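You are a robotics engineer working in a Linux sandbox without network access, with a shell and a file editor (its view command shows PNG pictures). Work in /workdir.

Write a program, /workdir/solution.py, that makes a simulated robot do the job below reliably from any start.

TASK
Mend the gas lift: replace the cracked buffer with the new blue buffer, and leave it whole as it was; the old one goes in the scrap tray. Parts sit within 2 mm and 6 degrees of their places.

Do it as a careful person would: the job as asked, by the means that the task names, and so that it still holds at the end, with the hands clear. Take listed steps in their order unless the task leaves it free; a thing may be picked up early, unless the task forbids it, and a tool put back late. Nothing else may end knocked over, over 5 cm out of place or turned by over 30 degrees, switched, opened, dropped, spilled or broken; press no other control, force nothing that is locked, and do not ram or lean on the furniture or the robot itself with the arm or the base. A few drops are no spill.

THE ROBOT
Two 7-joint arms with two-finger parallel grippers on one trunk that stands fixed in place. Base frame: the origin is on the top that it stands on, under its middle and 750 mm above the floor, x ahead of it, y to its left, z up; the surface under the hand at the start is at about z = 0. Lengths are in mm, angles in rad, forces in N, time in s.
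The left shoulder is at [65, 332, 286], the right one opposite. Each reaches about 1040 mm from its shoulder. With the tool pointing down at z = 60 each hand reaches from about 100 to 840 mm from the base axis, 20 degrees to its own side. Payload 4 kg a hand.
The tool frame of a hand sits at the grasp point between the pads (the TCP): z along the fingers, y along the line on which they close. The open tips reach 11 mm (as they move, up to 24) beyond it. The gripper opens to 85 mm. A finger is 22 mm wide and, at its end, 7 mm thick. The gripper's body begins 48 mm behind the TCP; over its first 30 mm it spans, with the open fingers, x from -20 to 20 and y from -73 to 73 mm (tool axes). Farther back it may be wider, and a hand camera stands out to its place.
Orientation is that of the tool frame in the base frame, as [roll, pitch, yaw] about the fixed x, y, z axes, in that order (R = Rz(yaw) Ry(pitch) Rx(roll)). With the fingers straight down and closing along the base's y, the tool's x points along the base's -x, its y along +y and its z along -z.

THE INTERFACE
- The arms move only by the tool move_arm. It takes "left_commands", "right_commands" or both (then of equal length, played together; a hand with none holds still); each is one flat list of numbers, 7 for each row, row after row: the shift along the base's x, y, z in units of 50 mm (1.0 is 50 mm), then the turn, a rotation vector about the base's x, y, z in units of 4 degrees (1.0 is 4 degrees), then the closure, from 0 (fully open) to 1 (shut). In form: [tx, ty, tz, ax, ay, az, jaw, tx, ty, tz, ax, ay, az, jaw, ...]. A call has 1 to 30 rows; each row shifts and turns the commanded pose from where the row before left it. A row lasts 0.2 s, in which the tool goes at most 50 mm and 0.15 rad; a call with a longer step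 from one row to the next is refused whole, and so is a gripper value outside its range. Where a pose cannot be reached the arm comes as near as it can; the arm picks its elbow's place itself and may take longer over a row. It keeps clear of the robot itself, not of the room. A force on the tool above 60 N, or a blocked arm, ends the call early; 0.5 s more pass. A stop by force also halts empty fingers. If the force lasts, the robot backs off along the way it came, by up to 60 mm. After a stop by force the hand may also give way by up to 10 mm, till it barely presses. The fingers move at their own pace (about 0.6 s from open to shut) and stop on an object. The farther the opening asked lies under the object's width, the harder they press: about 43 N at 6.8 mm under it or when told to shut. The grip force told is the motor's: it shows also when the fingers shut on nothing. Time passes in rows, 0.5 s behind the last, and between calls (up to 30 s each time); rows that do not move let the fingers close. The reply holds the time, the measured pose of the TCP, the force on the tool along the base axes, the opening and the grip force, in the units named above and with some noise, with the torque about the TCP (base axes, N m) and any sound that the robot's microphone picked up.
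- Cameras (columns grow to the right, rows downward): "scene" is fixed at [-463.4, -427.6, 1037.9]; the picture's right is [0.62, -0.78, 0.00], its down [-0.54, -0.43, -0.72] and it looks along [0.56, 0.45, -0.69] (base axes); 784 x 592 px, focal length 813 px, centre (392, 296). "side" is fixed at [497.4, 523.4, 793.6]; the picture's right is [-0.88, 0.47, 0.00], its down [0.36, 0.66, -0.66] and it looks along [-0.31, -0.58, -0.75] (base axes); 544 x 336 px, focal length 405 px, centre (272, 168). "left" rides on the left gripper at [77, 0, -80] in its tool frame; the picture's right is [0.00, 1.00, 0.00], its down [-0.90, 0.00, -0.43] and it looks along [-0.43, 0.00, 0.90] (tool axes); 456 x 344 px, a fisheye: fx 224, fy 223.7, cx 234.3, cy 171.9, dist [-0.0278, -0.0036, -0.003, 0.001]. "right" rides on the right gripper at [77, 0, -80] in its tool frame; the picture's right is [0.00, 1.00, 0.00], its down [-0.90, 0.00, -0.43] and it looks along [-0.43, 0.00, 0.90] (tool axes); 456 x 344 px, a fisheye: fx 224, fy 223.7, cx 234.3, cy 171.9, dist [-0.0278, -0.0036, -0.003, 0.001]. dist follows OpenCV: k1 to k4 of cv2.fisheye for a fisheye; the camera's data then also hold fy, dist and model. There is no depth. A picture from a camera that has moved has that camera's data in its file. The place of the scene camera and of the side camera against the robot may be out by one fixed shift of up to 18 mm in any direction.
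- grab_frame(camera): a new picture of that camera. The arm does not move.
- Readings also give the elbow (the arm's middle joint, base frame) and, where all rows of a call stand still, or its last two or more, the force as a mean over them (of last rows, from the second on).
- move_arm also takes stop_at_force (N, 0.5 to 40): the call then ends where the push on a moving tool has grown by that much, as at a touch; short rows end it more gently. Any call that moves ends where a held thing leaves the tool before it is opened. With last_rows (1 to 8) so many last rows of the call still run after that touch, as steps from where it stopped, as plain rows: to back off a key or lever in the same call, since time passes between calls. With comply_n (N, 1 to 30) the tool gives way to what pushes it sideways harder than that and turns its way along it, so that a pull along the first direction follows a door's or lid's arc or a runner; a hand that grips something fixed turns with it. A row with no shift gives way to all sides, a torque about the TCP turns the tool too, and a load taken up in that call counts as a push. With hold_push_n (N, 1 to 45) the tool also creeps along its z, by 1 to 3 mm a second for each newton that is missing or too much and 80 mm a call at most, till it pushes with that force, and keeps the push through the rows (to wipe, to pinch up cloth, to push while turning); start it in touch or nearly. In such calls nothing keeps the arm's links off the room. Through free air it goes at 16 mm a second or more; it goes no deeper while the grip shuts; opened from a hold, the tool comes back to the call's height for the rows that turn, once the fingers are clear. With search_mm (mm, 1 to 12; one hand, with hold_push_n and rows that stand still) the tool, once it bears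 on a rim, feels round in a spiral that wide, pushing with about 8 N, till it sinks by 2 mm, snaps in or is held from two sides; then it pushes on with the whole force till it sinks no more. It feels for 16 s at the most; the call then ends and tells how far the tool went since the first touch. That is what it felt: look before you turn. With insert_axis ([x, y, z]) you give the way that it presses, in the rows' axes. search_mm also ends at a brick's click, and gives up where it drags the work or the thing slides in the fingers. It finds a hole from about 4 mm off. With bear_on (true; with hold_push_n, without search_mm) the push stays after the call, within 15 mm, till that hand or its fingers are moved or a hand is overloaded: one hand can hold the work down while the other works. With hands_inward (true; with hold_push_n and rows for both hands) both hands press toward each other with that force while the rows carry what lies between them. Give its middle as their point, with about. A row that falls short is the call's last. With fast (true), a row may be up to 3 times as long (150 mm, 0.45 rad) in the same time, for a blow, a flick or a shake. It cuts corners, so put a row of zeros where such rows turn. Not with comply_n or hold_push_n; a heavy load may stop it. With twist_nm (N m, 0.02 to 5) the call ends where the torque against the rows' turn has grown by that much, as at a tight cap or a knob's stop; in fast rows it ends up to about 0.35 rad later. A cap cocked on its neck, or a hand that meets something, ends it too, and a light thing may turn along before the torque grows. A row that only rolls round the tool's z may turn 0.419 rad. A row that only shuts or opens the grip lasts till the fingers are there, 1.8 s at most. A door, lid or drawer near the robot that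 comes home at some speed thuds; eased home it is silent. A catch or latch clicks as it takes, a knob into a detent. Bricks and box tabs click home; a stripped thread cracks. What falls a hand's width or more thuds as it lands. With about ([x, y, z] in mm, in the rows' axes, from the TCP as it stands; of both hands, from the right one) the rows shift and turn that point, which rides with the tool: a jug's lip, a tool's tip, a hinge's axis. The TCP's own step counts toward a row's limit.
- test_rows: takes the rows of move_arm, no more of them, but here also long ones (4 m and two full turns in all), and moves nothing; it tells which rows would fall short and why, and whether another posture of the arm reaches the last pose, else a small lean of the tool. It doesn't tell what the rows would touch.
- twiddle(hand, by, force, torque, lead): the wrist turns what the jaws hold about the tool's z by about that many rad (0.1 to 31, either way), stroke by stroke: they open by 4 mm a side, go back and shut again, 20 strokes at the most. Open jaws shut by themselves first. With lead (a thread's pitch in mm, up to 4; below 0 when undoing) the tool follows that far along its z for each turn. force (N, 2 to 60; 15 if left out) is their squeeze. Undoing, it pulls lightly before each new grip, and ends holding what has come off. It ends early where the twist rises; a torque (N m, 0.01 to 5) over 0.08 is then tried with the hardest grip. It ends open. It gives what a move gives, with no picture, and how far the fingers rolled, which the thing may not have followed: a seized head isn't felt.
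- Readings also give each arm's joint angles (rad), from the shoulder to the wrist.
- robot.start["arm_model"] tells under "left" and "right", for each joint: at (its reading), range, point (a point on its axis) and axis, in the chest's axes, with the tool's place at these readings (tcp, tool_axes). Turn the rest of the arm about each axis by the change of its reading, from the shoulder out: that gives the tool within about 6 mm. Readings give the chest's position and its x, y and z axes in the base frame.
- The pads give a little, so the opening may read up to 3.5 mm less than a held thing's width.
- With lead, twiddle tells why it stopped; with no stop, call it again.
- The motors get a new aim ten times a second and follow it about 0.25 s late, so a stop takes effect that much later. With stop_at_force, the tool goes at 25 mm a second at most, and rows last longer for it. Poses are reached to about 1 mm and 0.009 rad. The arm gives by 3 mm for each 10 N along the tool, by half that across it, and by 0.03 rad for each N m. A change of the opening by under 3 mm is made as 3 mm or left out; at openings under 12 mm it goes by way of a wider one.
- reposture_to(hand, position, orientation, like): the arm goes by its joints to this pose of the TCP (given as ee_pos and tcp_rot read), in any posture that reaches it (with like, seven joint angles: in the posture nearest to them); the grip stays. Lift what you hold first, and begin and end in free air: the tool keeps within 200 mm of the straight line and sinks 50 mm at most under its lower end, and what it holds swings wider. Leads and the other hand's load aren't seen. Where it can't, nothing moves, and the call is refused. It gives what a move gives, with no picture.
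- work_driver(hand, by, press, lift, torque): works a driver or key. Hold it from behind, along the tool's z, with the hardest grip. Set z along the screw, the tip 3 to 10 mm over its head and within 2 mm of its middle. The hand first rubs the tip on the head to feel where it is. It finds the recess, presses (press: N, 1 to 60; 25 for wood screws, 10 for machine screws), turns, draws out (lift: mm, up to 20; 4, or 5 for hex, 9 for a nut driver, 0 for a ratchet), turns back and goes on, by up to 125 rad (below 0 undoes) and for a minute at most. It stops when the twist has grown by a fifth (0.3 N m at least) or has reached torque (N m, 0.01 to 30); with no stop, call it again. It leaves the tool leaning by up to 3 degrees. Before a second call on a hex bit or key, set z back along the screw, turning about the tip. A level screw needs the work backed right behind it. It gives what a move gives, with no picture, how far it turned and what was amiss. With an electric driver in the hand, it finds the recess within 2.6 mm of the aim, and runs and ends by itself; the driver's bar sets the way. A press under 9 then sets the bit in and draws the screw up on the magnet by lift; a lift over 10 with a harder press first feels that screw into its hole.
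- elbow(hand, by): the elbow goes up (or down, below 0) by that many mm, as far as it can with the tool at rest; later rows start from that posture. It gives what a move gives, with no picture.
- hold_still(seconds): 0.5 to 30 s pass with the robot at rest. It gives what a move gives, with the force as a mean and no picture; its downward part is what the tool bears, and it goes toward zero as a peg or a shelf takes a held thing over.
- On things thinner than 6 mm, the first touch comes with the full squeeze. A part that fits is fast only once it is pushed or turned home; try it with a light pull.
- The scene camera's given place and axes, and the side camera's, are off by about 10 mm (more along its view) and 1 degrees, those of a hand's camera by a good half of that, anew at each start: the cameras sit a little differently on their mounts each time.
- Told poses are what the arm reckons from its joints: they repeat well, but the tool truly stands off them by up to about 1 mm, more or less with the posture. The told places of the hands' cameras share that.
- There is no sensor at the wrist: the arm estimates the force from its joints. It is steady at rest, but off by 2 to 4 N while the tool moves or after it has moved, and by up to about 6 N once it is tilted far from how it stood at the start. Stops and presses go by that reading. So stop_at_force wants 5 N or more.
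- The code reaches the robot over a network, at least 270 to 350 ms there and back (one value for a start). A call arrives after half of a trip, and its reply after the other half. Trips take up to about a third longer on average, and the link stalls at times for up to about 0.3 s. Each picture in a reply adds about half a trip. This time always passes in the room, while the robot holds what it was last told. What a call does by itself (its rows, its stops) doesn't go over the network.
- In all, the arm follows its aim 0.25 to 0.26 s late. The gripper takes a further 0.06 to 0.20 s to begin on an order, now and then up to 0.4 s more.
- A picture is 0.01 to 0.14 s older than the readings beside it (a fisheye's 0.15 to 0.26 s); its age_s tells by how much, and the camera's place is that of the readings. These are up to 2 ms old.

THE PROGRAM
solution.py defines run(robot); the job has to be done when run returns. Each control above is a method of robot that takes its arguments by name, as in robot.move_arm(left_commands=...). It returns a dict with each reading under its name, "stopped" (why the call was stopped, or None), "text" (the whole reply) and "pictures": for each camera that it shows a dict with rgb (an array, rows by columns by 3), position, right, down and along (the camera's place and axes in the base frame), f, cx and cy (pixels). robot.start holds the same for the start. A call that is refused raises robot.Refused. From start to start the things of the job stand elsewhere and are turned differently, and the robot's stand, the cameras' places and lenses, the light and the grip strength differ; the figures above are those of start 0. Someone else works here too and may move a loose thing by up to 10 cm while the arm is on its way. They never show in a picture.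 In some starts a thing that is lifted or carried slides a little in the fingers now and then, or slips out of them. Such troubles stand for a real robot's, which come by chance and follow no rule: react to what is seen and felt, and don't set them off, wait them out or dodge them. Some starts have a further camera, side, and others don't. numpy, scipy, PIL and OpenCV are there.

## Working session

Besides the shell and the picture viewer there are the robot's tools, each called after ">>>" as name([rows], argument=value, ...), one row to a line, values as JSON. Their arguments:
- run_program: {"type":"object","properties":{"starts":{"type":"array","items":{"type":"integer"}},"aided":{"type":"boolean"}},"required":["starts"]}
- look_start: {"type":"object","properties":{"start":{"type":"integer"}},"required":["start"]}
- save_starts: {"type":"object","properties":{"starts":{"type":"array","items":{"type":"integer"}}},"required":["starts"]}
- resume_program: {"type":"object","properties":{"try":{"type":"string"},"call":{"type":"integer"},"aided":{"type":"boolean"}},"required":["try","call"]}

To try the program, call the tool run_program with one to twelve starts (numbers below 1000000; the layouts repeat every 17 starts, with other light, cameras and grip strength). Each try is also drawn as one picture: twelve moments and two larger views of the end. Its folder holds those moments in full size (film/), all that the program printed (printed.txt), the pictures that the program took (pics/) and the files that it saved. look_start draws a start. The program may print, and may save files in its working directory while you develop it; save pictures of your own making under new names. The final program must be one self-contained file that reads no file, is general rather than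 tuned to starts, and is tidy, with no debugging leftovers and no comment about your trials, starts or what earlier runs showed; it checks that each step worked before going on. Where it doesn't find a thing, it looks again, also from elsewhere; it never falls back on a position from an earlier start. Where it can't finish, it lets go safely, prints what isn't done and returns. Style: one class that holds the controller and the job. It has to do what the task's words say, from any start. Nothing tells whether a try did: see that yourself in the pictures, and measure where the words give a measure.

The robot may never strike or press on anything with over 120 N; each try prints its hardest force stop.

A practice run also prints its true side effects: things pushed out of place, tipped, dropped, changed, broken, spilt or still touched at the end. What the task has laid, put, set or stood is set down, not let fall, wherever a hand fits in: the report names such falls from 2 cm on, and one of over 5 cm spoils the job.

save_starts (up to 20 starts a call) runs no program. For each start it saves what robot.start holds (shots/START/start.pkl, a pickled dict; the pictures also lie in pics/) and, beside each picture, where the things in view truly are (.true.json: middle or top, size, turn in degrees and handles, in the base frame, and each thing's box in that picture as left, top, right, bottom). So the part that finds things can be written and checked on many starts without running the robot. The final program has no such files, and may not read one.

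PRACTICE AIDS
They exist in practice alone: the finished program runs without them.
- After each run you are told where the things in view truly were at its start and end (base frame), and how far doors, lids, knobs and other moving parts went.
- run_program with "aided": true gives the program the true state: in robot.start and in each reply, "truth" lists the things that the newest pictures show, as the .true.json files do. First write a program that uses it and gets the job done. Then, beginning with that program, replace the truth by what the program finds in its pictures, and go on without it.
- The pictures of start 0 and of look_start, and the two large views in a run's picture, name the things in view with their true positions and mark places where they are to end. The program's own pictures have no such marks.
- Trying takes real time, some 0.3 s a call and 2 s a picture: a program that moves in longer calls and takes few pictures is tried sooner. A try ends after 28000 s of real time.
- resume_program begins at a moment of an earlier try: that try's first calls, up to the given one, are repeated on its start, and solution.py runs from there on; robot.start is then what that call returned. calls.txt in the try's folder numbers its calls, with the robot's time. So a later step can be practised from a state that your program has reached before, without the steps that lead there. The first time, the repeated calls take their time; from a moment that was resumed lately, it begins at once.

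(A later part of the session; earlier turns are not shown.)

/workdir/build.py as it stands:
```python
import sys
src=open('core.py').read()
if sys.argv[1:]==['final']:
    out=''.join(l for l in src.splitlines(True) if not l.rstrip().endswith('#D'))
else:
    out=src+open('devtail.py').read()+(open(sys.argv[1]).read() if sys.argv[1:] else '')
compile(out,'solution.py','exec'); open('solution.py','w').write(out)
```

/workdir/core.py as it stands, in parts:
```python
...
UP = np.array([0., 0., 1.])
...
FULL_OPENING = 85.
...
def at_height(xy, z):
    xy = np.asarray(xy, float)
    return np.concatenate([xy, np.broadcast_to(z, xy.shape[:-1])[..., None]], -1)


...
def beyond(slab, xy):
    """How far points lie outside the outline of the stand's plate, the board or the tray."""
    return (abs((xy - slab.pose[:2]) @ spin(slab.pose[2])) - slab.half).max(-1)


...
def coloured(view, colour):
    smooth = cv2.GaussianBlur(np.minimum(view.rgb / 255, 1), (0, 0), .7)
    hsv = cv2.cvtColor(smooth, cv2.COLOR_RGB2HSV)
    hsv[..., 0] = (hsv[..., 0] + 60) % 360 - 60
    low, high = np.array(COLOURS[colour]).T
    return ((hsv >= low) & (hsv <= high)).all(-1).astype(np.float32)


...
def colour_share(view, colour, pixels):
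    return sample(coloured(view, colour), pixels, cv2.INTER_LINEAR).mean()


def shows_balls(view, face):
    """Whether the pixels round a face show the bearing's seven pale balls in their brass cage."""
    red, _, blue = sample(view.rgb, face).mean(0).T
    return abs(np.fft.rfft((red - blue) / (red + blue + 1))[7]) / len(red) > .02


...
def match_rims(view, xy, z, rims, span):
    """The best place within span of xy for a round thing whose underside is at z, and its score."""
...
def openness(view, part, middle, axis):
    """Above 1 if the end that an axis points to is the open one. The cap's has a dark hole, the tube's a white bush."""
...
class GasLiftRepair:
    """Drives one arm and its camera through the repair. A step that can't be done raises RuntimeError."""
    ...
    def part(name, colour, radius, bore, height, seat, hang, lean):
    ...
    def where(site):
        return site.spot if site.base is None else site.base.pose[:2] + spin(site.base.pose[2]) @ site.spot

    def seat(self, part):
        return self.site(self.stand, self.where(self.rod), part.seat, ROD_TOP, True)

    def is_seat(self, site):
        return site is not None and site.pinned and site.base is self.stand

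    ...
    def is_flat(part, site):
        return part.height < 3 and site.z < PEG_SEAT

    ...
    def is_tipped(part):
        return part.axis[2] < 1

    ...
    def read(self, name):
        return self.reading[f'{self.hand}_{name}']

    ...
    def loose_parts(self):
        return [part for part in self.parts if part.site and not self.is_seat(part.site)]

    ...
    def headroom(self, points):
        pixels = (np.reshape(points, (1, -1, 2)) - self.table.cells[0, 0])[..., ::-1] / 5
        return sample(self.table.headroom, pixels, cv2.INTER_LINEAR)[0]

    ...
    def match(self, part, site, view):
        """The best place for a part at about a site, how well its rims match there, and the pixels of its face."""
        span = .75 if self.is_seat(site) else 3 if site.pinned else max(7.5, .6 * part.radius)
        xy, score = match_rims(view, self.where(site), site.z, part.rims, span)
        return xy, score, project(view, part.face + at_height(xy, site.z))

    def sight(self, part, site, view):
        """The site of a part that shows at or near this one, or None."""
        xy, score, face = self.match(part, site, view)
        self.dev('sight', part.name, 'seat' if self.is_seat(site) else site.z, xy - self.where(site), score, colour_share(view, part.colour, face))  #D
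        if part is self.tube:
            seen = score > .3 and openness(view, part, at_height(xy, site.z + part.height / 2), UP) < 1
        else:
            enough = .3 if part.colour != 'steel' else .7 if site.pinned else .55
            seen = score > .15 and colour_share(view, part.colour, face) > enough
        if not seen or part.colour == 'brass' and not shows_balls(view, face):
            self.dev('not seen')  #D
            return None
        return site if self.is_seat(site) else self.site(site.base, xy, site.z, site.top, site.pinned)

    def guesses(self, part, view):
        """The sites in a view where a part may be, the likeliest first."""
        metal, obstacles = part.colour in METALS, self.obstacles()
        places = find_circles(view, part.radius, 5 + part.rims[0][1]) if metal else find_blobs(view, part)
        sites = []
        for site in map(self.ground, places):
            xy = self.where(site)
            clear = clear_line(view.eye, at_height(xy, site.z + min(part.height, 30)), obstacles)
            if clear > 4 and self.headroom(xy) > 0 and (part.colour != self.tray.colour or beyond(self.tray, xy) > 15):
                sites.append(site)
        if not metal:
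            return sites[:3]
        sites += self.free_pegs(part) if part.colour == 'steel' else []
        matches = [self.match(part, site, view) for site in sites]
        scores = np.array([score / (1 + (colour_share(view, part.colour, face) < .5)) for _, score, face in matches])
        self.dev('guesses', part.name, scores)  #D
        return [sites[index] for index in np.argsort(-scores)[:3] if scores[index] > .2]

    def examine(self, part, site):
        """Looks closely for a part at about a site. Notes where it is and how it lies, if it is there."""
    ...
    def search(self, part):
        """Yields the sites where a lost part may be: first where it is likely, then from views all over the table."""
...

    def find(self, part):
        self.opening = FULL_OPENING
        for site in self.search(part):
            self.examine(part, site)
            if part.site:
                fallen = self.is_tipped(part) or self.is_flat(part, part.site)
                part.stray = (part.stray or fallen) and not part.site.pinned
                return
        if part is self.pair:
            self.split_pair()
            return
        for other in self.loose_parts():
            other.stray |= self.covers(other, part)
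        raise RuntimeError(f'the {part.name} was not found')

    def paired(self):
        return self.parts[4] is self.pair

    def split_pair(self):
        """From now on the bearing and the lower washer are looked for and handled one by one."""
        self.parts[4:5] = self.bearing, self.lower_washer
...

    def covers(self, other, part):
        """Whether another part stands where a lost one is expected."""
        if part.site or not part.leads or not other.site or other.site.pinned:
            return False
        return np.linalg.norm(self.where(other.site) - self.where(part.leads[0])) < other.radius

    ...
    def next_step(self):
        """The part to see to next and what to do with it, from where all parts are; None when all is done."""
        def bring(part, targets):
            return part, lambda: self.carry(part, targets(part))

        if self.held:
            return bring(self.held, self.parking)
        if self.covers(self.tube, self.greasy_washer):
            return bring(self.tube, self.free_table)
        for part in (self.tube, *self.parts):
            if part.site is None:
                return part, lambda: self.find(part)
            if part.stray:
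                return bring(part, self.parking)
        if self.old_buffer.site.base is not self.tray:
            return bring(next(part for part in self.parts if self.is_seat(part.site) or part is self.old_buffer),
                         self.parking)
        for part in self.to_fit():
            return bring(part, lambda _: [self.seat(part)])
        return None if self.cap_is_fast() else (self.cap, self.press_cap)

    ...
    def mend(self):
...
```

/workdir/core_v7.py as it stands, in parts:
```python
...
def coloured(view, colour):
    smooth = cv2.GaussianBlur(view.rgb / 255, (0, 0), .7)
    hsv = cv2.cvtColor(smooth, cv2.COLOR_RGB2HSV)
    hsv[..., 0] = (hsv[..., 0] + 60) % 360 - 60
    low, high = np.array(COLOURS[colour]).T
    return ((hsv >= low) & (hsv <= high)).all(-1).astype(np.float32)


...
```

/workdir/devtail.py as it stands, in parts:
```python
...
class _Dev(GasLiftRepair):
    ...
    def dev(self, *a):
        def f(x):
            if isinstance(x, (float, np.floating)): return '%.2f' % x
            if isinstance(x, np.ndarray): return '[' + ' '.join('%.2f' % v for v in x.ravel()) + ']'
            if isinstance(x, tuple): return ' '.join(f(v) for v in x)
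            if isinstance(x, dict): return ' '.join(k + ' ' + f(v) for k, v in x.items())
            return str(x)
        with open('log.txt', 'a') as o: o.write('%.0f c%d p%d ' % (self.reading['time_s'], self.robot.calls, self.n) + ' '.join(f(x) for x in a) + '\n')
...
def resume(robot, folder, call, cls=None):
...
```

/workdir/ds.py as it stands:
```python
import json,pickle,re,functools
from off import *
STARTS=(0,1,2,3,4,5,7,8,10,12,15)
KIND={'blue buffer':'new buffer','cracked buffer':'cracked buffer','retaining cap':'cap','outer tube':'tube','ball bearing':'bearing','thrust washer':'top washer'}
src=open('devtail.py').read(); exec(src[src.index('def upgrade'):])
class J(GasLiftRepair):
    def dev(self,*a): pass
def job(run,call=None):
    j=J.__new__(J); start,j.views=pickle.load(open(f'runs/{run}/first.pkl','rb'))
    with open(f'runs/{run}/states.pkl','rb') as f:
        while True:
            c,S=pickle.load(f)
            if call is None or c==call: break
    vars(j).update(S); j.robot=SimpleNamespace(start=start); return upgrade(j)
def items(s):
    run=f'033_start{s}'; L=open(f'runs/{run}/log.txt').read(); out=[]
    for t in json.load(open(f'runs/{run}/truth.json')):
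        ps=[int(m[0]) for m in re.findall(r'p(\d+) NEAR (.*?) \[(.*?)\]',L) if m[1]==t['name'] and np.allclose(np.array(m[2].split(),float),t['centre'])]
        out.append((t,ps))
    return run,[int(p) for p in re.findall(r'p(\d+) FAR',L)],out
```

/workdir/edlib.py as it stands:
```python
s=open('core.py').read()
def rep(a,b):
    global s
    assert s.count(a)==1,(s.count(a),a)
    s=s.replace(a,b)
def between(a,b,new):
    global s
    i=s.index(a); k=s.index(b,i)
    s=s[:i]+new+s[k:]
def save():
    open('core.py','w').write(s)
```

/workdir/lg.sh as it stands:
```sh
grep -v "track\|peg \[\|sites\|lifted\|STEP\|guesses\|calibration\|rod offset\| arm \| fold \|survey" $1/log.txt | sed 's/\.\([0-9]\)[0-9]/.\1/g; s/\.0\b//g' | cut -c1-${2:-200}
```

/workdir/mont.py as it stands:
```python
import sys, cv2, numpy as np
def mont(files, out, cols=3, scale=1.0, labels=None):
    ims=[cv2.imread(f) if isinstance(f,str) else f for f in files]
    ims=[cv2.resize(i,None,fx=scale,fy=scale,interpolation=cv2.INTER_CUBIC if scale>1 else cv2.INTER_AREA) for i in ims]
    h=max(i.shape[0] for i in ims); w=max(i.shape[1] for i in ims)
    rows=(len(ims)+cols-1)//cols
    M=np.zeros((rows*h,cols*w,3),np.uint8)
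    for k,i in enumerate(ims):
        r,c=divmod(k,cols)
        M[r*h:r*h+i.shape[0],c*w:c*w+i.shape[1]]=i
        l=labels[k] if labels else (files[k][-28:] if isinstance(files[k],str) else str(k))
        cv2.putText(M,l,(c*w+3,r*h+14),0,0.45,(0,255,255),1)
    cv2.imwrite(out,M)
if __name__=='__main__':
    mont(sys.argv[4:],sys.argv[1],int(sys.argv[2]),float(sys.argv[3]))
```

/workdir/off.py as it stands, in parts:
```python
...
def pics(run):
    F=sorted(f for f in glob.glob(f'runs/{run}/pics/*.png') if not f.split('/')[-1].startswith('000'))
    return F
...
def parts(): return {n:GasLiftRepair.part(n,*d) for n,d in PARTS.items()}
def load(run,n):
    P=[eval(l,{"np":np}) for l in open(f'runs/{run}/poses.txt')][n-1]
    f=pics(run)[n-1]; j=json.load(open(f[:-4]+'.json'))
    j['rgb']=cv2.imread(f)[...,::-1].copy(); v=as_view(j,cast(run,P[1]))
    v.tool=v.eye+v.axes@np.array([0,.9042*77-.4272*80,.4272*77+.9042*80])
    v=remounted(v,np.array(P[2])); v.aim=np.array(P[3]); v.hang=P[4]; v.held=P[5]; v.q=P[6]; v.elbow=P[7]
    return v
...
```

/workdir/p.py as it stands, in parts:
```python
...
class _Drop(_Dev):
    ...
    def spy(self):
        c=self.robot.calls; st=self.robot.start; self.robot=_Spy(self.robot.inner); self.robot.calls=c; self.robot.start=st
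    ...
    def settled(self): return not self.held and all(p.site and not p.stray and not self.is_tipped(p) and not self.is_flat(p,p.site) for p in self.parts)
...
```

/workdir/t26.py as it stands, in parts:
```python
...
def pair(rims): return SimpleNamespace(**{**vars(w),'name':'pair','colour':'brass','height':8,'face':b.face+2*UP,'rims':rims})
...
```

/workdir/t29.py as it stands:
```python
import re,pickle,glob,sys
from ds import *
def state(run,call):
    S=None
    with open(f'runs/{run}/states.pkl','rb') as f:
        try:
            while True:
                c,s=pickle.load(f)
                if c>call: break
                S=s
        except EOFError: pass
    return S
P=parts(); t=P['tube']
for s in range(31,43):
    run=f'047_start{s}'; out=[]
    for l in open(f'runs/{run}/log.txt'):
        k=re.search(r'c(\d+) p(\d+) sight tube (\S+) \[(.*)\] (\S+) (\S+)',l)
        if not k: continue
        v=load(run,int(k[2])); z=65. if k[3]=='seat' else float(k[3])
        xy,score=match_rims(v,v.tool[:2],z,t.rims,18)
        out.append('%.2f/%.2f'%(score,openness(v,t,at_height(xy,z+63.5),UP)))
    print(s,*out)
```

```bash
cd /workdir
cp core_v7.py core.py && python3 - <<'E'
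from edlib import *
rep("""    smooth = cv2.GaussianBlur(view.rgb / 255, (0, 0), .7)
""","""    smooth = cv2.GaussianBlur(np.minimum(view.rgb / 255, 1), (0, 0), .7)
""")
between("""        enough = .3 if part.colour != 'steel' else .7 if site.pinned else .55
""","""        return site if self.is_seat(site) else""","""        if part is self.tube:
            seen = score > .3 and openness(view, part, at_height(xy, site.z + part.height / 2), UP) < 1
        else:
            enough = .3 if part.colour != 'steel' else .7 if site.pinned else .55
            seen = score > .15 and colour_share(view, part.colour, face) > enough
        if part.colour == 'brass':
            seen = seen and shows_balls(view, face)
        if part is self.greasy_washer and self.is_seat(site):
            self.dev('lower', self.match(self.lower_washer, self.seat(self.lower_washer), view)[1])  #D
            seen = seen and score > self.match(self.lower_washer, self.seat(self.lower_washer), view)[1]
        if not seen:
            self.dev('not seen')  #D
            return None
""")
between("""    def find(self, part):""","""    def covers(""","""    def find(self, part):
        \"\"\"Looks for a lost part. If it is nowhere to be seen, whatever may be hiding it is seen to next.\"\"\"
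        self.opening = FULL_OPENING
        for site in self.search(part):
            self.examine(part, site)
            if part.site:
                fallen = self.is_tipped(part) or self.is_flat(part, part.site)
                part.stray = (part.stray or fallen) and not part.site.pinned
                return
        if part is self.pair:
            self.parts[4:5] = self.bearing, self.lower_washer
            self.lower_washer.leads = part.leads
            return
        for other in self.loose_parts():
            other.stray |= self.covers(other, part)
        if part is self.greasy_washer and self.is_seat(self.pair.site):
            self.pair.site, self.pair.leads = None, [self.pair.site]
        raise RuntimeError(f'the {part.name} was not found')

""")
rep("""        for part in (self.tube, *self.parts):
            if part.site is None:""","""        for part in (self.tube, *sorted(self.parts, key=lambda part: part.effort)):
            if part.site is None:""")
save()
E
cat > t30.py <<'E'
import re,pickle,glob,sys
exec(open('t29.py').read().split('P=parts()')[0])
P=parts(); u,l=P['upper washer'],P['lower washer']
for run in sorted(glob.glob('runs/04[37]_*'))+['runs/051_start39']:
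    run=run[5:]; out=[]
    if run.startswith('051'): continue
    for ln in open(f'runs/{run}/log.txt'):
        k=re.search(r'c(\d+) p(\d+) sight upper washer seat \[(.*)\] (\S+) (\S+)',ln)
        if not k or float(k[5])<.6: continue
        v=load(run,int(k[2])); xy=GasLiftRepair.where(state(run,int(k[1]))['rod'])
        out.append('%.2f/%.2f'%(match_rims(v,xy,u.seat,u.rims,.75)[1],match_rims(v,xy,l.seat,l.rims,.75)[1]))
    print(run[1:3]+'s'+run[9:],*out[:6],end=' | ')
E
python3 t30.py
```

```text
43s31 0.41/0.26 | 43s32 | 43s33 0.42/0.21 | 43s34 | 43s35 | 43s36 | 43s37 0.36/0.18 | 43s38 0.52/0.18 | 43s39 0.44/0.22 | 43s40 | 43s41 0.39/0.21 | 43s42 0.42/0.20 | 47s31 0.38/0.18 | 47s32 0.44/0.24 | 47s33 0.38/0.25 | 47s34 0.34/0.19 | 47s35 0.41/0.22 | 47s36 0.40/0.21 | 47s37 0.34/0.16 | 47s38 0.51/0.17 | 47s39 0.19/0.28 0.28/0.37 0.26/0.37 0.19/0.37 0.24/0.36 0.27/0.36 | 47s40 0.41/0.19 | 47s41 0.36/0.21 | 47s42 0.44/0.20 | 
```

```bash
cd /workdir && grep -h -E "^(111) " runs/047_start39/calls.txt; grep -h "^115 " runs/051_start39/calls.txt;  grep -h "^120 " runs/052_start39/calls.txt; grep STEP runs/051_start39/log.txt | head -3; grep STEP runs/052_start39/log.txt | head -4
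cat > p17.py <<'E'
class _P(_Drop):
    def next_step(self):
        if self.lower_washer.site and not self.is_seat(self.lower_washer.site) and not self.held and self.settled(): return None
        return super().next_step()
def run(robot):
    folder,call=min((('047_start39',111,212.5),('051_start39',115,216),('052_start39',120,220)),key=lambda k:abs(k[2]-robot.start['time_s']))[:2]
    j=resume(robot,folder,call,_P); j.spy()
    if j.parts[4] is not j.pair:
        j.parts[4:6]=[j.pair]; j.pair.site=j.seat(j.pair); j.bearing.site=j.lower_washer.site=None; j.bearing.leads=[]; j.greasy_washer.leads[0].z=0.
    try: j.mend()
    except RuntimeError as e: j.dev('STOP',e)
E
cat pdrop.py p17.py > p.py; python3 build.py p.py
```

```text
111 212.5 s grab_frame
115 216.4 s grab_frame
120 220.7 s grab_frame
166 c89 p1 STEP tube
183 c98 p3 STEP tube
216 c115 p6 STEP upper washer
168 c91 p2 STEP tube
185 c99 p3 STEP tube
187 c103 p4 STEP tube
220 c120 p7 STEP upper washer
```

>>> resume_program(try="047_start39", call=111, aided=true)

```text
start 39: the program ran to its end; ended at 677 s after 275 calls; force stops 0; side effects: none; picture: runs/053_start39/film.png
truly, at the start (base frame, mm): gas lift stand middle [179.0, 119.0, 105.0], turned -111.0 degrees; blue buffer middle [231.0, -175.0, 18.0], turned 152.0 degrees; outer tube middle [179.0, 119.0, 130.0], turned -111.0 degrees; thrust washer middle [179.0, 119.0, 197.0], turned -111.0 degrees; retaining cap middle [179.0, 119.0, 206.0], turned -111.0 degrees; scrap top [276.0, 282.0, 4.0], turned -90.0 degrees; gas lift leaflet middle [563.0, 48.0, 133.0], turned -96.0 degrees; peg board middle [295.0, -90.0, 13.0], turned -90.0 degrees
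truly, at the end (base frame, mm): gas lift stand middle [179.0, 119.0, 105.0], turned -111.0 degrees; blue buffer middle [233.0, -178.0, 18.0], turned 153.0 degrees; thrust washer middle [292.0, -32.0, 19.0], turned -110.0 degrees; ball bearing middle [331.0, -136.0, 12.0], turned -116.0 degrees; thrust washer middle [358.0, -32.0, 19.0], turned -117.0 degrees; outer tube middle [359.0, 120.0, 66.0], turned -112.0 degrees; thrust washer middle [357.0, -91.0, 19.0], turned -113.0 degrees; retaining cap middle [234.0, -36.0, 16.0], turned -115.0 degrees; cracked buffer middle [179.0, 119.0, 171.0], turned -112.0 degrees; scrap top [276.0, 282.0, 4.0], turned -90.0 degrees; peg board middle [297.0, -92.0, 13.0], turned -90.0 degrees; gas lift leaflet middle [571.0, 46.0, 133.0], turned -97.0 degrees; scrap tray middle [276.0, 282.0, 15.0], turned -90.0 degrees
Trying again because the upper washer was not found.
Trying again because the bearing was not found.
Trying again because the upper washer is not where it was.
```

```bash
cd /workdir && sh lg.sh runs/053_start39 150 | grep -v "not seen\|lower 0" | head -70
```

```text
219 c115 p1 sight upper washer 23 [-8 2.7] 0.2 0
219 c115 p1 EXAM upper washer [359.8 -144.7] -> None TRUE [([377, -138, 10], 0), ([355, -90, 19], 0)]
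226 c119 p2 sight upper washer seat [-1.3 0.5] 0.2 0.9
226 c119 p2 EXAM upper washer [178.1 118.8] -> None TRUE [([178, 119, 181], 0), ([355, -90, 19], 0)]
241 c131 p5 sight upper washer 9 [-2.2 0] 0.4 0.4
241 c131 p5 EXAM upper washer [379.3 -138.1] -> None TRUE [([377, -138, 10], 0), ([355, -90, 19], 0)]
263 c149 p8 sight upper washer 0 [-5.7 7.2] 0 1
263 c149 p8 EXAM upper washer [4.5 -84.7] -> None TRUE [([355, -90, 19], 0)]
277 c157 p10 sight upper washer 0 [6.4 2.7] 0.1 1
277 c157 p10 EXAM upper washer [494.7 253.8] -> None TRUE [([355, -90, 19], 0)]
286 c162 p11 sight upper washer 0 [4.7 -0.5] 0 1
286 c162 p11 EXAM upper washer [34.2 -53.6] -> None TRUE [([355, -90, 19], 0)]
304 c174 p14 sight upper washer 0 [-0.8 -2.9] 0 1
304 c174 p14 EXAM upper washer [270.7 -240.1] -> None TRUE [([377, -138, 10], 0), ([355, -90, 19], 0)]
318 c182 p16 sight upper washer 0 [-3.1 -7.8] 0 1
318 c182 p16 EXAM upper washer [427.9 -248.7] -> None TRUE [([377, -138, 10], 0), ([355, -90, 19], 0)]
325 c186 p17 MISHAP the upper washer was not found 85.2 [354.6 111.2 280 -0.2 0]
335 c194 p20 sight bearing on the lower washer seat [0.1 -1.3] 0.1 0
335 c194 p20 EXAM bearing on the lower washer [178 119.2] -> None TRUE [([178, 119, 181], 0), ([355, -90, 19], 0)]
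350 c206 p23 sight bearing 9 [-2.1 -0.2] 0.3 0.7
350 c206 p23 EXAM bearing [377.3 -136] -> None TRUE [([372, -140, 19], 32)]
380 c226 p28 sight bearing 9 [3.1 -3] 0.1 0.7
380 c226 p28 EXAM bearing [200.8 -176.2] -> None TRUE [([372, -140, 19], 32)]
395 c238 p31 MISHAP the bearing was not found 85.2 [354.6 111.6 280 -0.2 0]
404 c246 p34 sight lower washer seat [0.4 -1.1] 0.2 0.9
404 c246 p34 EXAM lower washer [178.1 119.1] -> [178.1 119.1 181] [0 0 1] TRUE [([178, 119, 181], 0), ([355, -90, 19], 0)]
404 c247 p34 plan cap 0.2 [360.8 -144.9 35.5 -0.2 0] [230 -36.1 35.5 -0.2 0]
416 c251 p35 sight cap 9 [-8.3 -0.9] 0.5 1
424 c254 p35 grip cap 19.2 32.7 [-1.1, -1.7, 0.1] [-0.4 0.1 0.4] [0, np.float64(-0.108638723893251)]
434 c259 p36 in hand cap -0.8 0.2 0.3 19.2
439 c261 p36 touch [0.4]
454 c271 p38 shape cap [0.5 0.4] [231.7 -33.6 16] [-0 0 1]
454 c271 p38 openness 0.7 1
454 c271 p38 EXAM cap [230.4 -34.6] -> [231.7 -33.6 16] [-0 0 1] TRUE [([232, -34, 16], 0)]
461 c275 p39 sight upper washer 23 [8.7 2.5] 0.2 0.2
461 c275 p39 EXAM upper washer [361.3 -143.5] -> None TRUE [([378, -137, 10], 0), ([355, -90, 19], 0)]
468 c279 p40 sight upper washer seat [-1.5 0.1] 0.2 0.9
468 c279 p40 EXAM upper washer [178.1 119] -> None TRUE [([178, 119, 181], 0), ([355, -90, 19], 0)]
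478 c287 p42 sight upper washer 0 [8.1 2.5] 0.1 0.6
478 c287 p42 EXAM upper washer [484.8 162.1] -> [493 164.7 1] [0 0 1] TRUE [([355, -90, 19], 0)]
497 c299 p45 sight bearing 9 [-8.3 -3.5] 0.4 0.8
497 c299 p45 EXAM bearing [382.8 -142.1] -> [374.5 -145.7 12] [0 0 1] TRUE [([374, -145, 14], 0)]
497 c300 p45 plan upper washer 10.2 [486.6 165.3 24.9 -0.1 0.1] [348.2 -27.9 42.9 -0.2 0.1]
508 c304 p46 sight upper washer 0 [7.9 1] 0.1 0.5
508 c304 p46 MISHAP the upper washer is not where it was 37.7 [486.6 165.3 42.7 -0.1 0.1]
518 c310 p48 plan bearing 0.4 [375.9 -147.9 34.5 -0.2 0] [330.5 -136.4 34.5 -0.2 0]
530 c314 p49 sight bearing 9 [-0.9 2.4] 0.4 0.9
538 c317 p49 grip bearing 21.1 30 [-0.1, -1.3, 2.9] [0 0.8 0.3] [0, np.float64(0)]
546 c322 p50 in hand bearing 0.8 -0.2 0.2 21.1
552 c324 p50 touch [-1.7]
554 c325 p50 touch [-1.7]
560 c331 p51 sight bearing 9 [-1.5 0.7] 0.5 0.8
560 c331 p51 EXAM bearing [329.6 -135.9] -> [328.1 -135.2 12] [0 0 1] TRUE [([329, -135, 12], 0)]
568 c335 p52 sight upper washer 0 [3.2 3.8] 0.1 0.9
568 c335 p52 EXAM upper washer [493 164.7] -> None TRUE [([355, -90, 19], 0)]
587 c347 p55 sight upper washer 9 [-0.3 0.8] 0.6 1
587 c347 p55 EXAM upper washer [378.6 -140.5] -> [378.3 -139.7 10] [0 0 1] TRUE [([378, -139, 10], 0), ([355, -90, 19], 0)]
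587 c348 p55 plan upper washer 1.3 [384.7 -140.3 33.9 -0.1 -0.1] [360.8 -30.8 42.9 -0.2 -0.1]
591 c351 p56 sight upper washer 9 [-1 0.4] 0.4 1
598 c354 p56 grip upper washer 25.2 17.1 [-1.2, -1.3, 8.9] [0 0.4 -0] [0, np.float64(-0.108638723893251)]
607 c359 p57 in hand upper washer -0.2 -0 0.4 24.7
612 c361 p57 touch [1.5 8.5]
613 c362 p57 touch [1.5 8.5]
613 c362 p57 down 0 8.5 1.5 [0.2, -1.3, 1.7]
631 c363 p57 TEXT the right tool went since the first touch: [0, 0, -0.2]
631 c363 p57 down 1 2.6 -4.3 [-0.4, -1.7, 10.1]
636 c366 p58 sight upper washer 18 [1.3 -0.2] 0.3 1
636 c367 p58 plan lower washer 0 [175.9 121.3 199.5 -0.2 0] [291.6 -32.5 37.5 -0.2 0]
643 c370 p59 sight lower washer seat [0.7 -0.5] 0.3 1
652 c373 p59 grip lower washer 25.7 31.2 [0, -1.6, 2.1] [-0.3 -0.2 0.5] [0, np.float64(-0.0004583730555285)]
```

```bash
cd /workdir && echo "unpinned steel, share>.55:"; grep -E "sight (upper|top|lower) washer (23|0|9|14|4)\.00" runs/0[345]*/log.txt | awk '$NF>0.55 {split($1,a,"/"); print $(NF-1), $7, a[2]}' | sort -n | awk '{printf "%s:z%d:%s ", $1,$2,$3}' | sed 's/_start/s/g' | cut -c1-1400; echo; echo "pegs:"; grep -E "sight (upper|top|lower) washer 18\.00" runs/04[37]*/log.txt | awk '$NF>0.7 {print $(NF-1)}' | sort -n | head -20 | tr '\n' ' '; echo; grep -n "c28[3-9]\|c29\|c30[0-9]" runs/053_start39/log.txt | cut -c1-170 | head -40
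```

```text
unpinned steel, share>.55:
0.02:z0:053s39 0.02:z0:053s39 0.03:z0:043s40 0.03:z0:043s40 0.03:z0:053s39 0.04:z0:043s40 0.06:z0:053s39 0.10:z0:053s39 0.13:z0:053s39 0.16:z0:034s5 0.17:z0:034s10 0.17:z0:034s5 0.17:z0:053s39 0.18:z0:034s0 0.18:z0:034s0 0.18:z0:034s10 0.19:z0:034s5 0.19:z0:034s5 0.21:z0:034s10 0.21:z0:034s5 0.22:z0:035s17 0.23:z0:034s0 0.23:z0:034s10 0.23:z0:034s10 0.24:z0:034s10 0.24:z0:034s3 0.25:z0:034s0 0.25:z0:034s15 0.25:z0:034s9 0.26:z0:034s0 0.26:z0:034s15 0.26:z0:034s3 0.26:z0:034s3 0.26:z0:034s9 0.26:z0:034s9 0.27:z0:034s1 0.27:z0:034s3 0.27:z0:034s8 0.27:z0:034s8 0.28:z0:034s12 0.28:z0:034s8 0.28:z0:035s17 0.28:z0:035s17 0.28:z0:038s12 0.29:z0:034s0 0.29:z0:034s15 0.29:z0:034s3 0.29:z0:034s4 0.29:z0:034s5 0.29:z0:035s12 0.29:z0:035s13 0.29:z0:035s17 0.29:z0:035s17 0.29:z0:035s17 0.29:z0:038s12 0.30:z0:034s0 0.30:z0:034s0 0.30:z0:034s10 0.30:z0:034s12 0.30:z0:034s15 0.30:z0:034s15 0.30:z0:034s15 0.30:z0:034s3 0.30:z0:034s8 0.30:z0:034s8 0.30:z0:034s9 0.30:z0:035s13 0.30:z0:035s17 0.30:z0:038s12 0.31:z0:034s12 0.31:z0:034s15 0.31:z0:034s4 0.31:z0:034s4 0.31:z0:034s8 0.31:z0:034s8 0.31:z0:035s17 0.32:z0:034s0 0.32:z0:034s0 0.32:z0:034s1 0.32:z0:034s1 0.32:z0:034s12 0.32:z0:034s15 0.32:z0:034s15 0.32:z0:034s15 0.32:z0:034s4 0.32:z0:034s4 0.32:z0:034s4 0.32:z0:034s4 0.32:z0:034s8 0.32:z0:035s12 0.32:z0:035s13 0.32:z0:035s13 0.32:z0:035s9 0.33:z0:034s1 0.33:z0:034s10 0.33:z0:034s12 0.33:z

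pegs:
0.29 0.31 0.32 0.32 0.32 0.32 0.32 0.32 0.32 0.32 0.33 0.33 0.33 0.35 0.35 0.35 0.35 0.36 0.36 0.36 
154:471 c283 p41 track stand [0.22 -0.09 0.00] 0.92
155:471 c283 p41 track peg board [0.19 -1.69 -0.00] 0.83
156:471 c283 p41 track tray [278.00 284.00 0.00] 1.00
157:471 c283 p41 guesses upper washer [0.11 0.08 0.25 0.09 0.11 0.10 0.11]
158:478 c287 p42 sight upper washer 0.00 [8.15 2.55] 0.17 0.68
159:478 c287 p42 EXAM upper washer [484.89 162.15] -> [493.04 164.70 1.00] [0.00 0.00 1.00] TRUE [([355.0, -90.0, 19.0], 0)]
160:478 c287 p42 STEP bearing
161:485 c291 p43 track stand [-0.10 0.10 0.00] 0.93
162:485 c291 p43 track peg board [-0.15 0.19 -0.00] 0.83
163:485 c291 p43 track tray [278.00 284.00 0.00] 1.00
164:485 c291 p43 guesses bearing [0.11 0.17]
165:491 c295 p44 track stand [-2.45 2.52 0.00] 1.00
166:491 c295 p44 track peg board [-1.49 1.83 0.00] 0.97
167:491 c295 p44 track tray [278.00 284.00 0.00] 0.93
168:491 c295 p44 guesses bearing [0.34 0.14]
169:497 c299 p45 sight bearing 9.00 [-8.30 -3.55] 0.44 0.83
170:497 c299 p45 EXAM bearing [382.89 -142.15] -> [374.59 -145.70 12.00] [0.00 0.00 1.00] TRUE [([374.0, -145.0, 14.0], 0)]
171:497 c299 p45 STEP upper washer
172:497 c300 p45 plan upper washer 10.25 [486.66 165.32 24.97 -0.10 0.15] [348.24 -27.99 42.97 -0.20 0.15]
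173:508 c304 p46 sight upper washer 0.00 [7.95 1.00] 0.10 0.54
174:508 c304 p46 not seen
175:508 c304 p46 MISHAP the upper washer is not where it was 37.70 [486.66 165.32 42.70 -0.10 0.15]
176:508 c305 p47 STEP bearing
177:518 c309 p48 track stand [-1.65 -3.76 0.01] 0.40
178:518 c309 p48 track stand [273.52 -225.00 0.24] 0.20
179:518 c309 p48 track peg board [1.25 -2.39 0.00] 1.00
180:518 c309 p48 track tray [286.00 284.00 0.00] 0.79
181:518 c309 p48 STEP bearing
182:518 c309 p48 sites [330.51 -136.47 250.51 -136.75 320.25 -61.51] 1.23
```

```bash
cd /workdir && cat > t31.py <<'E'
from off import *
import sys
F=pics('053_start39'); 
mont([F[i] for i in (9,10,41,42,45,46)],'v/a.png',3,.9)
E
python3 t31.py; grep -n "" runs/053_start39/poses.txt | sed -n '10p;42p;46p' | cut -c1-330
```

```text
10:(10, 'right', [3.2336627288580075, 3.180404241280002, 2.923566453850932, -0.0030021707177659957, 0.00699724982682134, 0.0014906298748665304], [474.7917325453469, 233.84121832171334, 54.0, -0.2015918388974683, 0.0], 24.0, None, [0.922, 1.21, -0.061, 0.59, 0.061, 1.342, 1.986], [302.0, -20.0, 435.0])
42:(42, 'right', [3.2336627288580075, 3.180404241280002, 2.923566453850932, -0.0030021707177659957, 0.00699724982682134, 0.0014906298748665304], [463.7, 182.15189657584813, 54.0, -0.2015918388974683, 0.0], 24.0, None, [1.009, 1.059, 0.274, 0.949, -0.26, 1.161, 2.176], [260.9, -22.0, 490.0])
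46:(46, 'right', [3.2336627288580075, 3.180404241280002, 2.923566453850932, -0.0030021707177659957, 0.00699724982682134, 0.0014906298748665304], [486.65529939625446, 165.32221295357485, 42.7, -0.09687208377780851, 0.15], 24.0, None, [0.892, 1.161, 0.278, 0.763, -0.377, 1.349, 2.389], [306.9, -32.1, 452.0])
```

View /workdir/v/a.png

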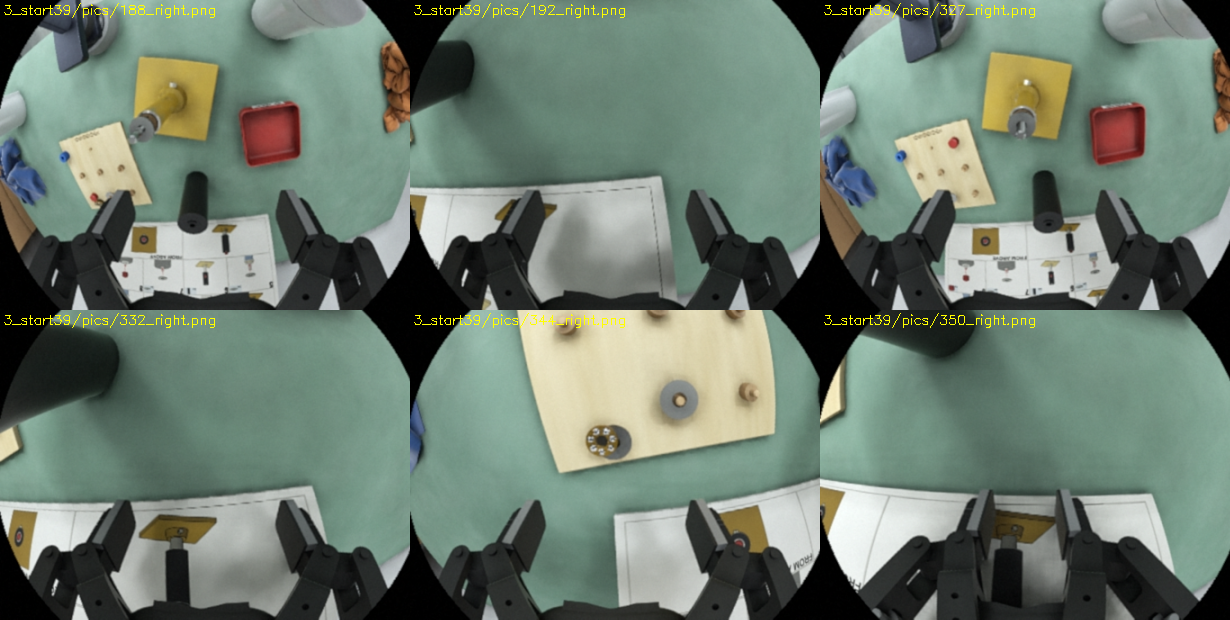

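```bash
cd /workdir && python3 - <<'E'
from edlib import *
rep("""            enough = .3 if part.colour != 'steel' else .7 if site.pinned else .55
            seen = score > .15 and colour_share(view, part.colour, face) > enough
""","""            rim, share = (.15, .3) if part.colour != 'steel' else (.2, .7 if site.pinned else .55)
            seen = score > rim and colour_share(view, part.colour, face) > share
""")
rep("""            if clear > 4 and self.headroom(xy) > 0 and (part.colour != self.tray.colour or beyond(self.tray, xy) > 15):
                sites.append(site)
""","""            stands_out = part.colour != self.tray.colour or beyond(self.tray, xy) > 15
            if clear > 4 and stands_out and self.headroom(xy) > 15:
                sites.append(site)
""")
save()
E
cat pdrop.py p17.py > p.py; python3 build.py p.py
```

```text
(no output)
```

>>> resume_program(try="051_start39", call=115, aided=true)

```text
start 39: the program ran to its end; ended at 1408 s after 1148 calls; force stops 0; side effects: none; picture: runs/054_start39/film.png
truly, at the start (base frame, mm): gas lift stand middle [179.0, 119.0, 105.0], turned -111.0 degrees; blue buffer middle [231.0, -175.0, 18.0], turned 152.0 degrees; outer tube middle [179.0, 119.0, 130.0], turned -111.0 degrees; thrust washer middle [179.0, 119.0, 197.0], turned -111.0 degrees; retaining cap middle [179.0, 119.0, 206.0], turned -111.0 degrees; scrap top [276.0, 282.0, 4.0], turned -90.0 degrees; gas lift leaflet middle [563.0, 48.0, 133.0], turned -96.0 degrees; peg board middle [295.0, -90.0, 13.0], turned -90.0 degrees
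truly, at the end (base frame, mm): gas lift stand middle [179.0, 119.0, 105.0], turned -111.0 degrees; blue buffer middle [231.0, -175.0, 18.0], turned 152.0 degrees; thrust washer middle [178.0, 119.0, 181.0], turned -109.0 degrees; ball bearing middle [352.0, -142.0, 33.0], turned -92.0 degrees; thrust washer middle [364.0, -140.0, 21.0], turned -78.0 degrees; outer tube middle [357.0, 120.0, 66.0], turned -111.0 degrees; thrust washer middle [355.0, -90.0, 19.0], turned -113.0 degrees; retaining cap middle [356.0, -146.0, 16.0], turned -119.0 degrees; cracked buffer middle [179.0, 119.0, 171.0], turned -112.0 degrees; scrap top [276.0, 282.0, 4.0], turned -90.0 degrees
Trying again because the upper washer was not found.
Trying again because the bearing was not found.
Trying again because the cap is not where it was.
Trying again because the bearing was not found.
Trying again because the cap was not found.
Trying again because the upper washer was not found.
Trying again because the bearing was not found.
Trying again because the cap was not found.
Trying again because the upper washer was not found.
Trying again because the bearing was not found.
Trying again because the cap was not found.
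Trying again because the upper washer was not found.
Trying again because the cap was not found.
Trying again because a place to look at is out of reach.
Trying again because there is no way to carry the bearing.
Trying again because a place to look at is out of reach.
Trying again because a place to look at is out of reach.
Trying again because there is no way to carry the bearing.
Trying again because a place to look at is out of reach.
Trying again because a place to look at is out of reach.
Trying again because there is no way to carry the bearing.
Trying again because a place to look at is out of reach.
Trying again because a place to look at is out of reach.
Trying again because there is no way to carry the bearing.
Trying again because a place to look at is out of reach.
Trying again because a place to look at is out of reach.
Trying again because there is no way to carry the bearing.
Trying again because a place to look at is out of reach.
Trying again because a place to look at is out of reach.
Trying again because there is no way to carry the bearing.
```

>>> resume_program(try="052_start39", call=120, aided=true)

```text
start 39: the program ran to its end; ended at 459 s after 135 calls; force stops 0; side effects: none; picture: runs/055_start39/film.png
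truly, at the start (base frame, mm): gas lift stand middle [179.0, 119.0, 105.0], turned -111.0 degrees; blue buffer middle [231.0, -175.0, 18.0], turned 152.0 degrees; outer tube middle [179.0, 119.0, 130.0], turned -111.0 degrees; thrust washer middle [179.0, 119.0, 197.0], turned -111.0 degrees; retaining cap middle [179.0, 119.0, 206.0], turned -111.0 degrees; scrap top [276.0, 282.0, 4.0], turned -90.0 degrees; gas lift leaflet middle [563.0, 48.0, 133.0], turned -96.0 degrees; peg board middle [295.0, -90.0, 13.0], turned -90.0 degrees
truly, at the end (base frame, mm): gas lift stand middle [179.0, 119.0, 105.0], turned -111.0 degrees; blue buffer middle [234.0, -175.0, 18.0], turned 153.0 degrees; thrust washer middle [291.0, -29.0, 19.0], turned -110.0 degrees; ball bearing middle [226.0, -19.0, 12.0], turned -157.0 degrees; thrust washer middle [356.0, -30.0, 19.0], turned 32.0 degrees; outer tube middle [137.0, -80.0, 66.0], turned -112.0 degrees; thrust washer middle [357.0, -88.0, 19.0], turned -112.0 degrees; retaining cap middle [363.0, -145.0, 16.0], turned -115.0 degrees; cracked buffer middle [179.0, 119.0, 171.0], turned -112.0 degrees; scrap top [276.0, 282.0, 4.0], turned -90.0 degrees; peg board middle [297.0, -90.0, 13.0], turned -89.0 degrees; gas lift leaflet middle [563.0, 48.0, 133.0], turned -96.0 degrees; scrap tray middle [276.0, 282.0, 15.0], turned -90.0 degrees
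Trying again because the upper washer was not found.
```

```bash
cd /workdir && sh lg.sh runs/054_start39 150 | grep -v "not seen\|lower 0\|sight" | awk 'NR>8' | cut -c1-150 | head -64; python3 - <<'E'
from off import *
import re
L=open('runs/054_start39/log.txt').read()
ps=[int(m) for m in re.findall(r'p(\d+) (?:sight cap|shape cap)',L)][:3]
F=pics('054_start39'); print(ps,len(F))
mont([cv2.imread(F[p-1])[60:260,130:330] for p in [1]+ps[:2]],'v/a.png',3,2)
E
```

```text
362 c219 p27 MISHAP the bearing was not found 84.7 [354.7 111.6 280 -0.2 0]
371 c227 p30 EXAM lower washer [178.3 118.9] -> [178.3 118.9 181] [0 0 1] TRUE [([178, 119, 181], 0), ([355, -90, 19], 0)]
371 c228 p30 plan cap 0.2 [360.9 -145.1 35.5 -0.2 0] [230.1 -36.2 35.5 -0.2 0]
383 c232 p31 MISHAP the cap is not where it was 31.2 [360.9 -145.1 73.5 -0.2 0]
408 c249 p36 EXAM bearing [359.9 -149.8] -> None TRUE [([352, -142, 33], 90)]
447 c277 p43 MISHAP the bearing was not found 85.2 [-0.2 136.3 280 -0.2 0]
464 c289 p47 shape cap [0.3 0.2] [356.8 -145.2 16] [0 -0 1]
464 c289 p47 EXAM cap [362.9 -145.5] -> None TRUE [([356, -146, 16], 0)]
487 c305 p51 shape cap [0.2 0.2] [356.9 -145.5 16] [-0 -0 1]
487 c305 p51 EXAM cap [350.1 -145] -> None TRUE [([356, -146, 16], 0)]
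524 c333 p58 MISHAP the cap was not found 85.2 [247.5 -68.5 280.9 -0.2 0]
535 c341 p61 EXAM upper washer [360.3 -143.4] -> None TRUE [([364, -140, 21], 63), ([355, -90, 19], 0)]
541 c345 p62 EXAM upper washer [178.1 119] -> None TRUE [([178, 119, 181], 0), ([355, -90, 19], 0)]
584 c378 p70 EXAM upper washer [204.3 -219.2] -> None TRUE [([364, -140, 21], 63), ([355, -90, 19], 0)]
596 c386 p72 EXAM upper washer [361.6 -148.1] -> None TRUE [([364, -140, 21], 63), ([355, -90, 19], 0)]
601 c390 p73 MISHAP the upper washer was not found 85.2 [386.1 54.2 280 -0.2 0]
640 c418 p81 EXAM bearing [198.8 -81.1] -> None TRUE [([352, -142, 33], 90)]
652 c427 p83 EXAM bearing [200.7 -63] -> None TRUE [([352, -142, 33], 90)]
659 c431 p84 EXAM bearing [100.2 86.9] -> None TRUE []
671 c439 p86 EXAM bearing [356.4 -147.2] -> None TRUE [([352, -142, 33], 90)]
682 c447 p88 MISHAP the bearing was not found 85.2 [356.8 247.4 280 -0.2 0]
698 c459 p92 shape cap [0.3 0.2] [356.6 -145.2 16] [-0 -0 1]
698 c459 p92 EXAM cap [361.1 -146.7] -> None TRUE [([356, -146, 16], 0)]
721 c475 p96 shape cap [0.2 0.2] [357.4 -145.9 16] [-0 0 1]
721 c475 p96 EXAM cap [350.1 -146.6] -> None TRUE [([356, -146, 16], 0)]
763 c509 p103 MISHAP the cap was not found 85.2 [-18.6 135.6 280 -0.2 0]
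776 c517 p106 EXAM upper washer [362.8 -145.1] -> None TRUE [([364, -140, 21], 63), ([355, -90, 19], 0)]
783 c521 p107 EXAM upper washer [178.1 119] -> None TRUE [([178, 119, 181], 0), ([355, -90, 19], 0)]
811 c541 p112 EXAM upper washer [354.1 -333.3] -> None TRUE [([364, -140, 21], 63), ([355, -90, 19], 0)]
849 c571 p118 EXAM upper washer [198.1 -222.1] -> None TRUE [([364, -140, 21], 63), ([355, -90, 19], 0)]
849 c571 p118 MISHAP the upper washer was not found 85.2 [257 -182.1 54 -0.2 0]
874 c588 p123 EXAM bearing [357.6 -146.4] -> None TRUE [([352, -142, 33], 90)]
922 c626 p131 EXAM bearing [369.9 -147.6] -> None TRUE [([352, -142, 33], 90)]
922 c626 p131 MISHAP the bearing was not found 85.2 [389.9 -147.6 67 -0.2 0]
940 c639 p135 shape cap [0.2 0.2] [357 -145.8 16] [0 0 1]
940 c639 p135 EXAM cap [360 -144.8] -> None TRUE [([356, -146, 16], 0)]
964 c655 p139 shape cap [0.2 0.2] [357.1 -145.8 16] [0 0 1]
964 c655 p139 EXAM cap [349.5 -147.9] -> None TRUE [([356, -146, 16], 0)]
1004 c693 p145 MISHAP the cap was not found 85.2 [407.9 215.5 280 -0.2 0]
1015 c701 p148 EXAM upper washer [361.3 -146.1] -> None TRUE [([364, -140, 21], 63), ([355, -90, 19], 0)]
1022 c705 p149 EXAM upper washer [178.1 119.2] -> None TRUE [([178, 119, 181], 0), ([355, -90, 19], 0)]
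1052 c731 p154 EXAM upper washer [226.4 264.5] -> None TRUE [([364, -140, 21], 63), ([355, -90, 19], 0)]
1060 c736 p155 EXAM upper washer [5.9 -136] -> None TRUE [([355, -90, 19], 0)]
1068 c740 p156 EXAM upper washer [232.4 305] -> None TRUE [([364, -140, 21], 63), ([355, -90, 19], 0)]
1096 c766 p160 MISHAP the upper washer was not found 85.2 [264.6 269.7 280 -0.2 0]
1113 c778 p164 EXAM bearing [386 -93.7] -> None TRUE [([352, -142, 33], 90)]
1124 c786 p166 EXAM bearing [355.1 -146.8] -> [356.4 -146.3 12] [0 0 1] TRUE [([352, -142, 33], 90)]
1133 c794 p168 shape cap [0.2 0.2] [356.7 -145.8 16] [-0 -0 1]
1133 c794 p168 EXAM cap [359.6 -143.6] -> None TRUE [([356, -146, 16], 0)]
1189 c841 p176 MISHAP the cap was not found 85.2 [-105.3 76.9 280 -0.2 0]
1194 c855 p178 MISHAP a place to look at is out of reach 85.2 [-105.3 76.9 260 -0.2 0]
1202 c899 p180 MISHAP there is no way to carry the bearing 85.2 [-105.3 76.9 260 -0.2 0]
1223 c913 p182 MISHAP a place to look at is out of reach 85.2 [-105.3 76.9 260 -0.2 0]
1231 c927 p184 MISHAP a place to look at is out of reach 85.2 [-105.3 76.9 260 -0.2 0]
1239 c971 p186 MISHAP there is no way to carry the bearing 85.2 [-105.3 76.9 260 -0.2 0]
1260 c985 p188 MISHAP a place to look at is out of reach 85.2 [-105.3 76.9 260 -0.2 0]
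1268 c999 p190 MISHAP a place to look at is out of reach 85.2 [-105.3 76.9 260 -0.2 0]
1276 c1043 p192 MISHAP there is no way to carry the bearing 85.2 [-105.3 76.9 260 -0.2 0]
1296 c1057 p194 MISHAP a place to look at is out of reach 85.2 [-105.3 76.9 260 -0.2 0]
1305 c1071 p196 MISHAP a place to look at is out of reach 85.2 [-105.3 76.9 260 -0.2 0]
1313 c1115 p198 MISHAP there is no way to carry the bearing 85.2 [-105.3 76.9 260 -0.2 0]
1333 c1129 p200 MISHAP a place to look at is out of reach 85.2 [-105.3 76.9 260 -0.2 0]
1342 c1143 p202 MISHAP a place to look at is out of reach 85.2 [-105.3 76.9 260 -0.2 0]
1350 c1187 p204 MISHAP there is no way to carry the bearing 85.2 [-105.3 76.9 260 -0.2 0]
[31, 47, 51] 213
```

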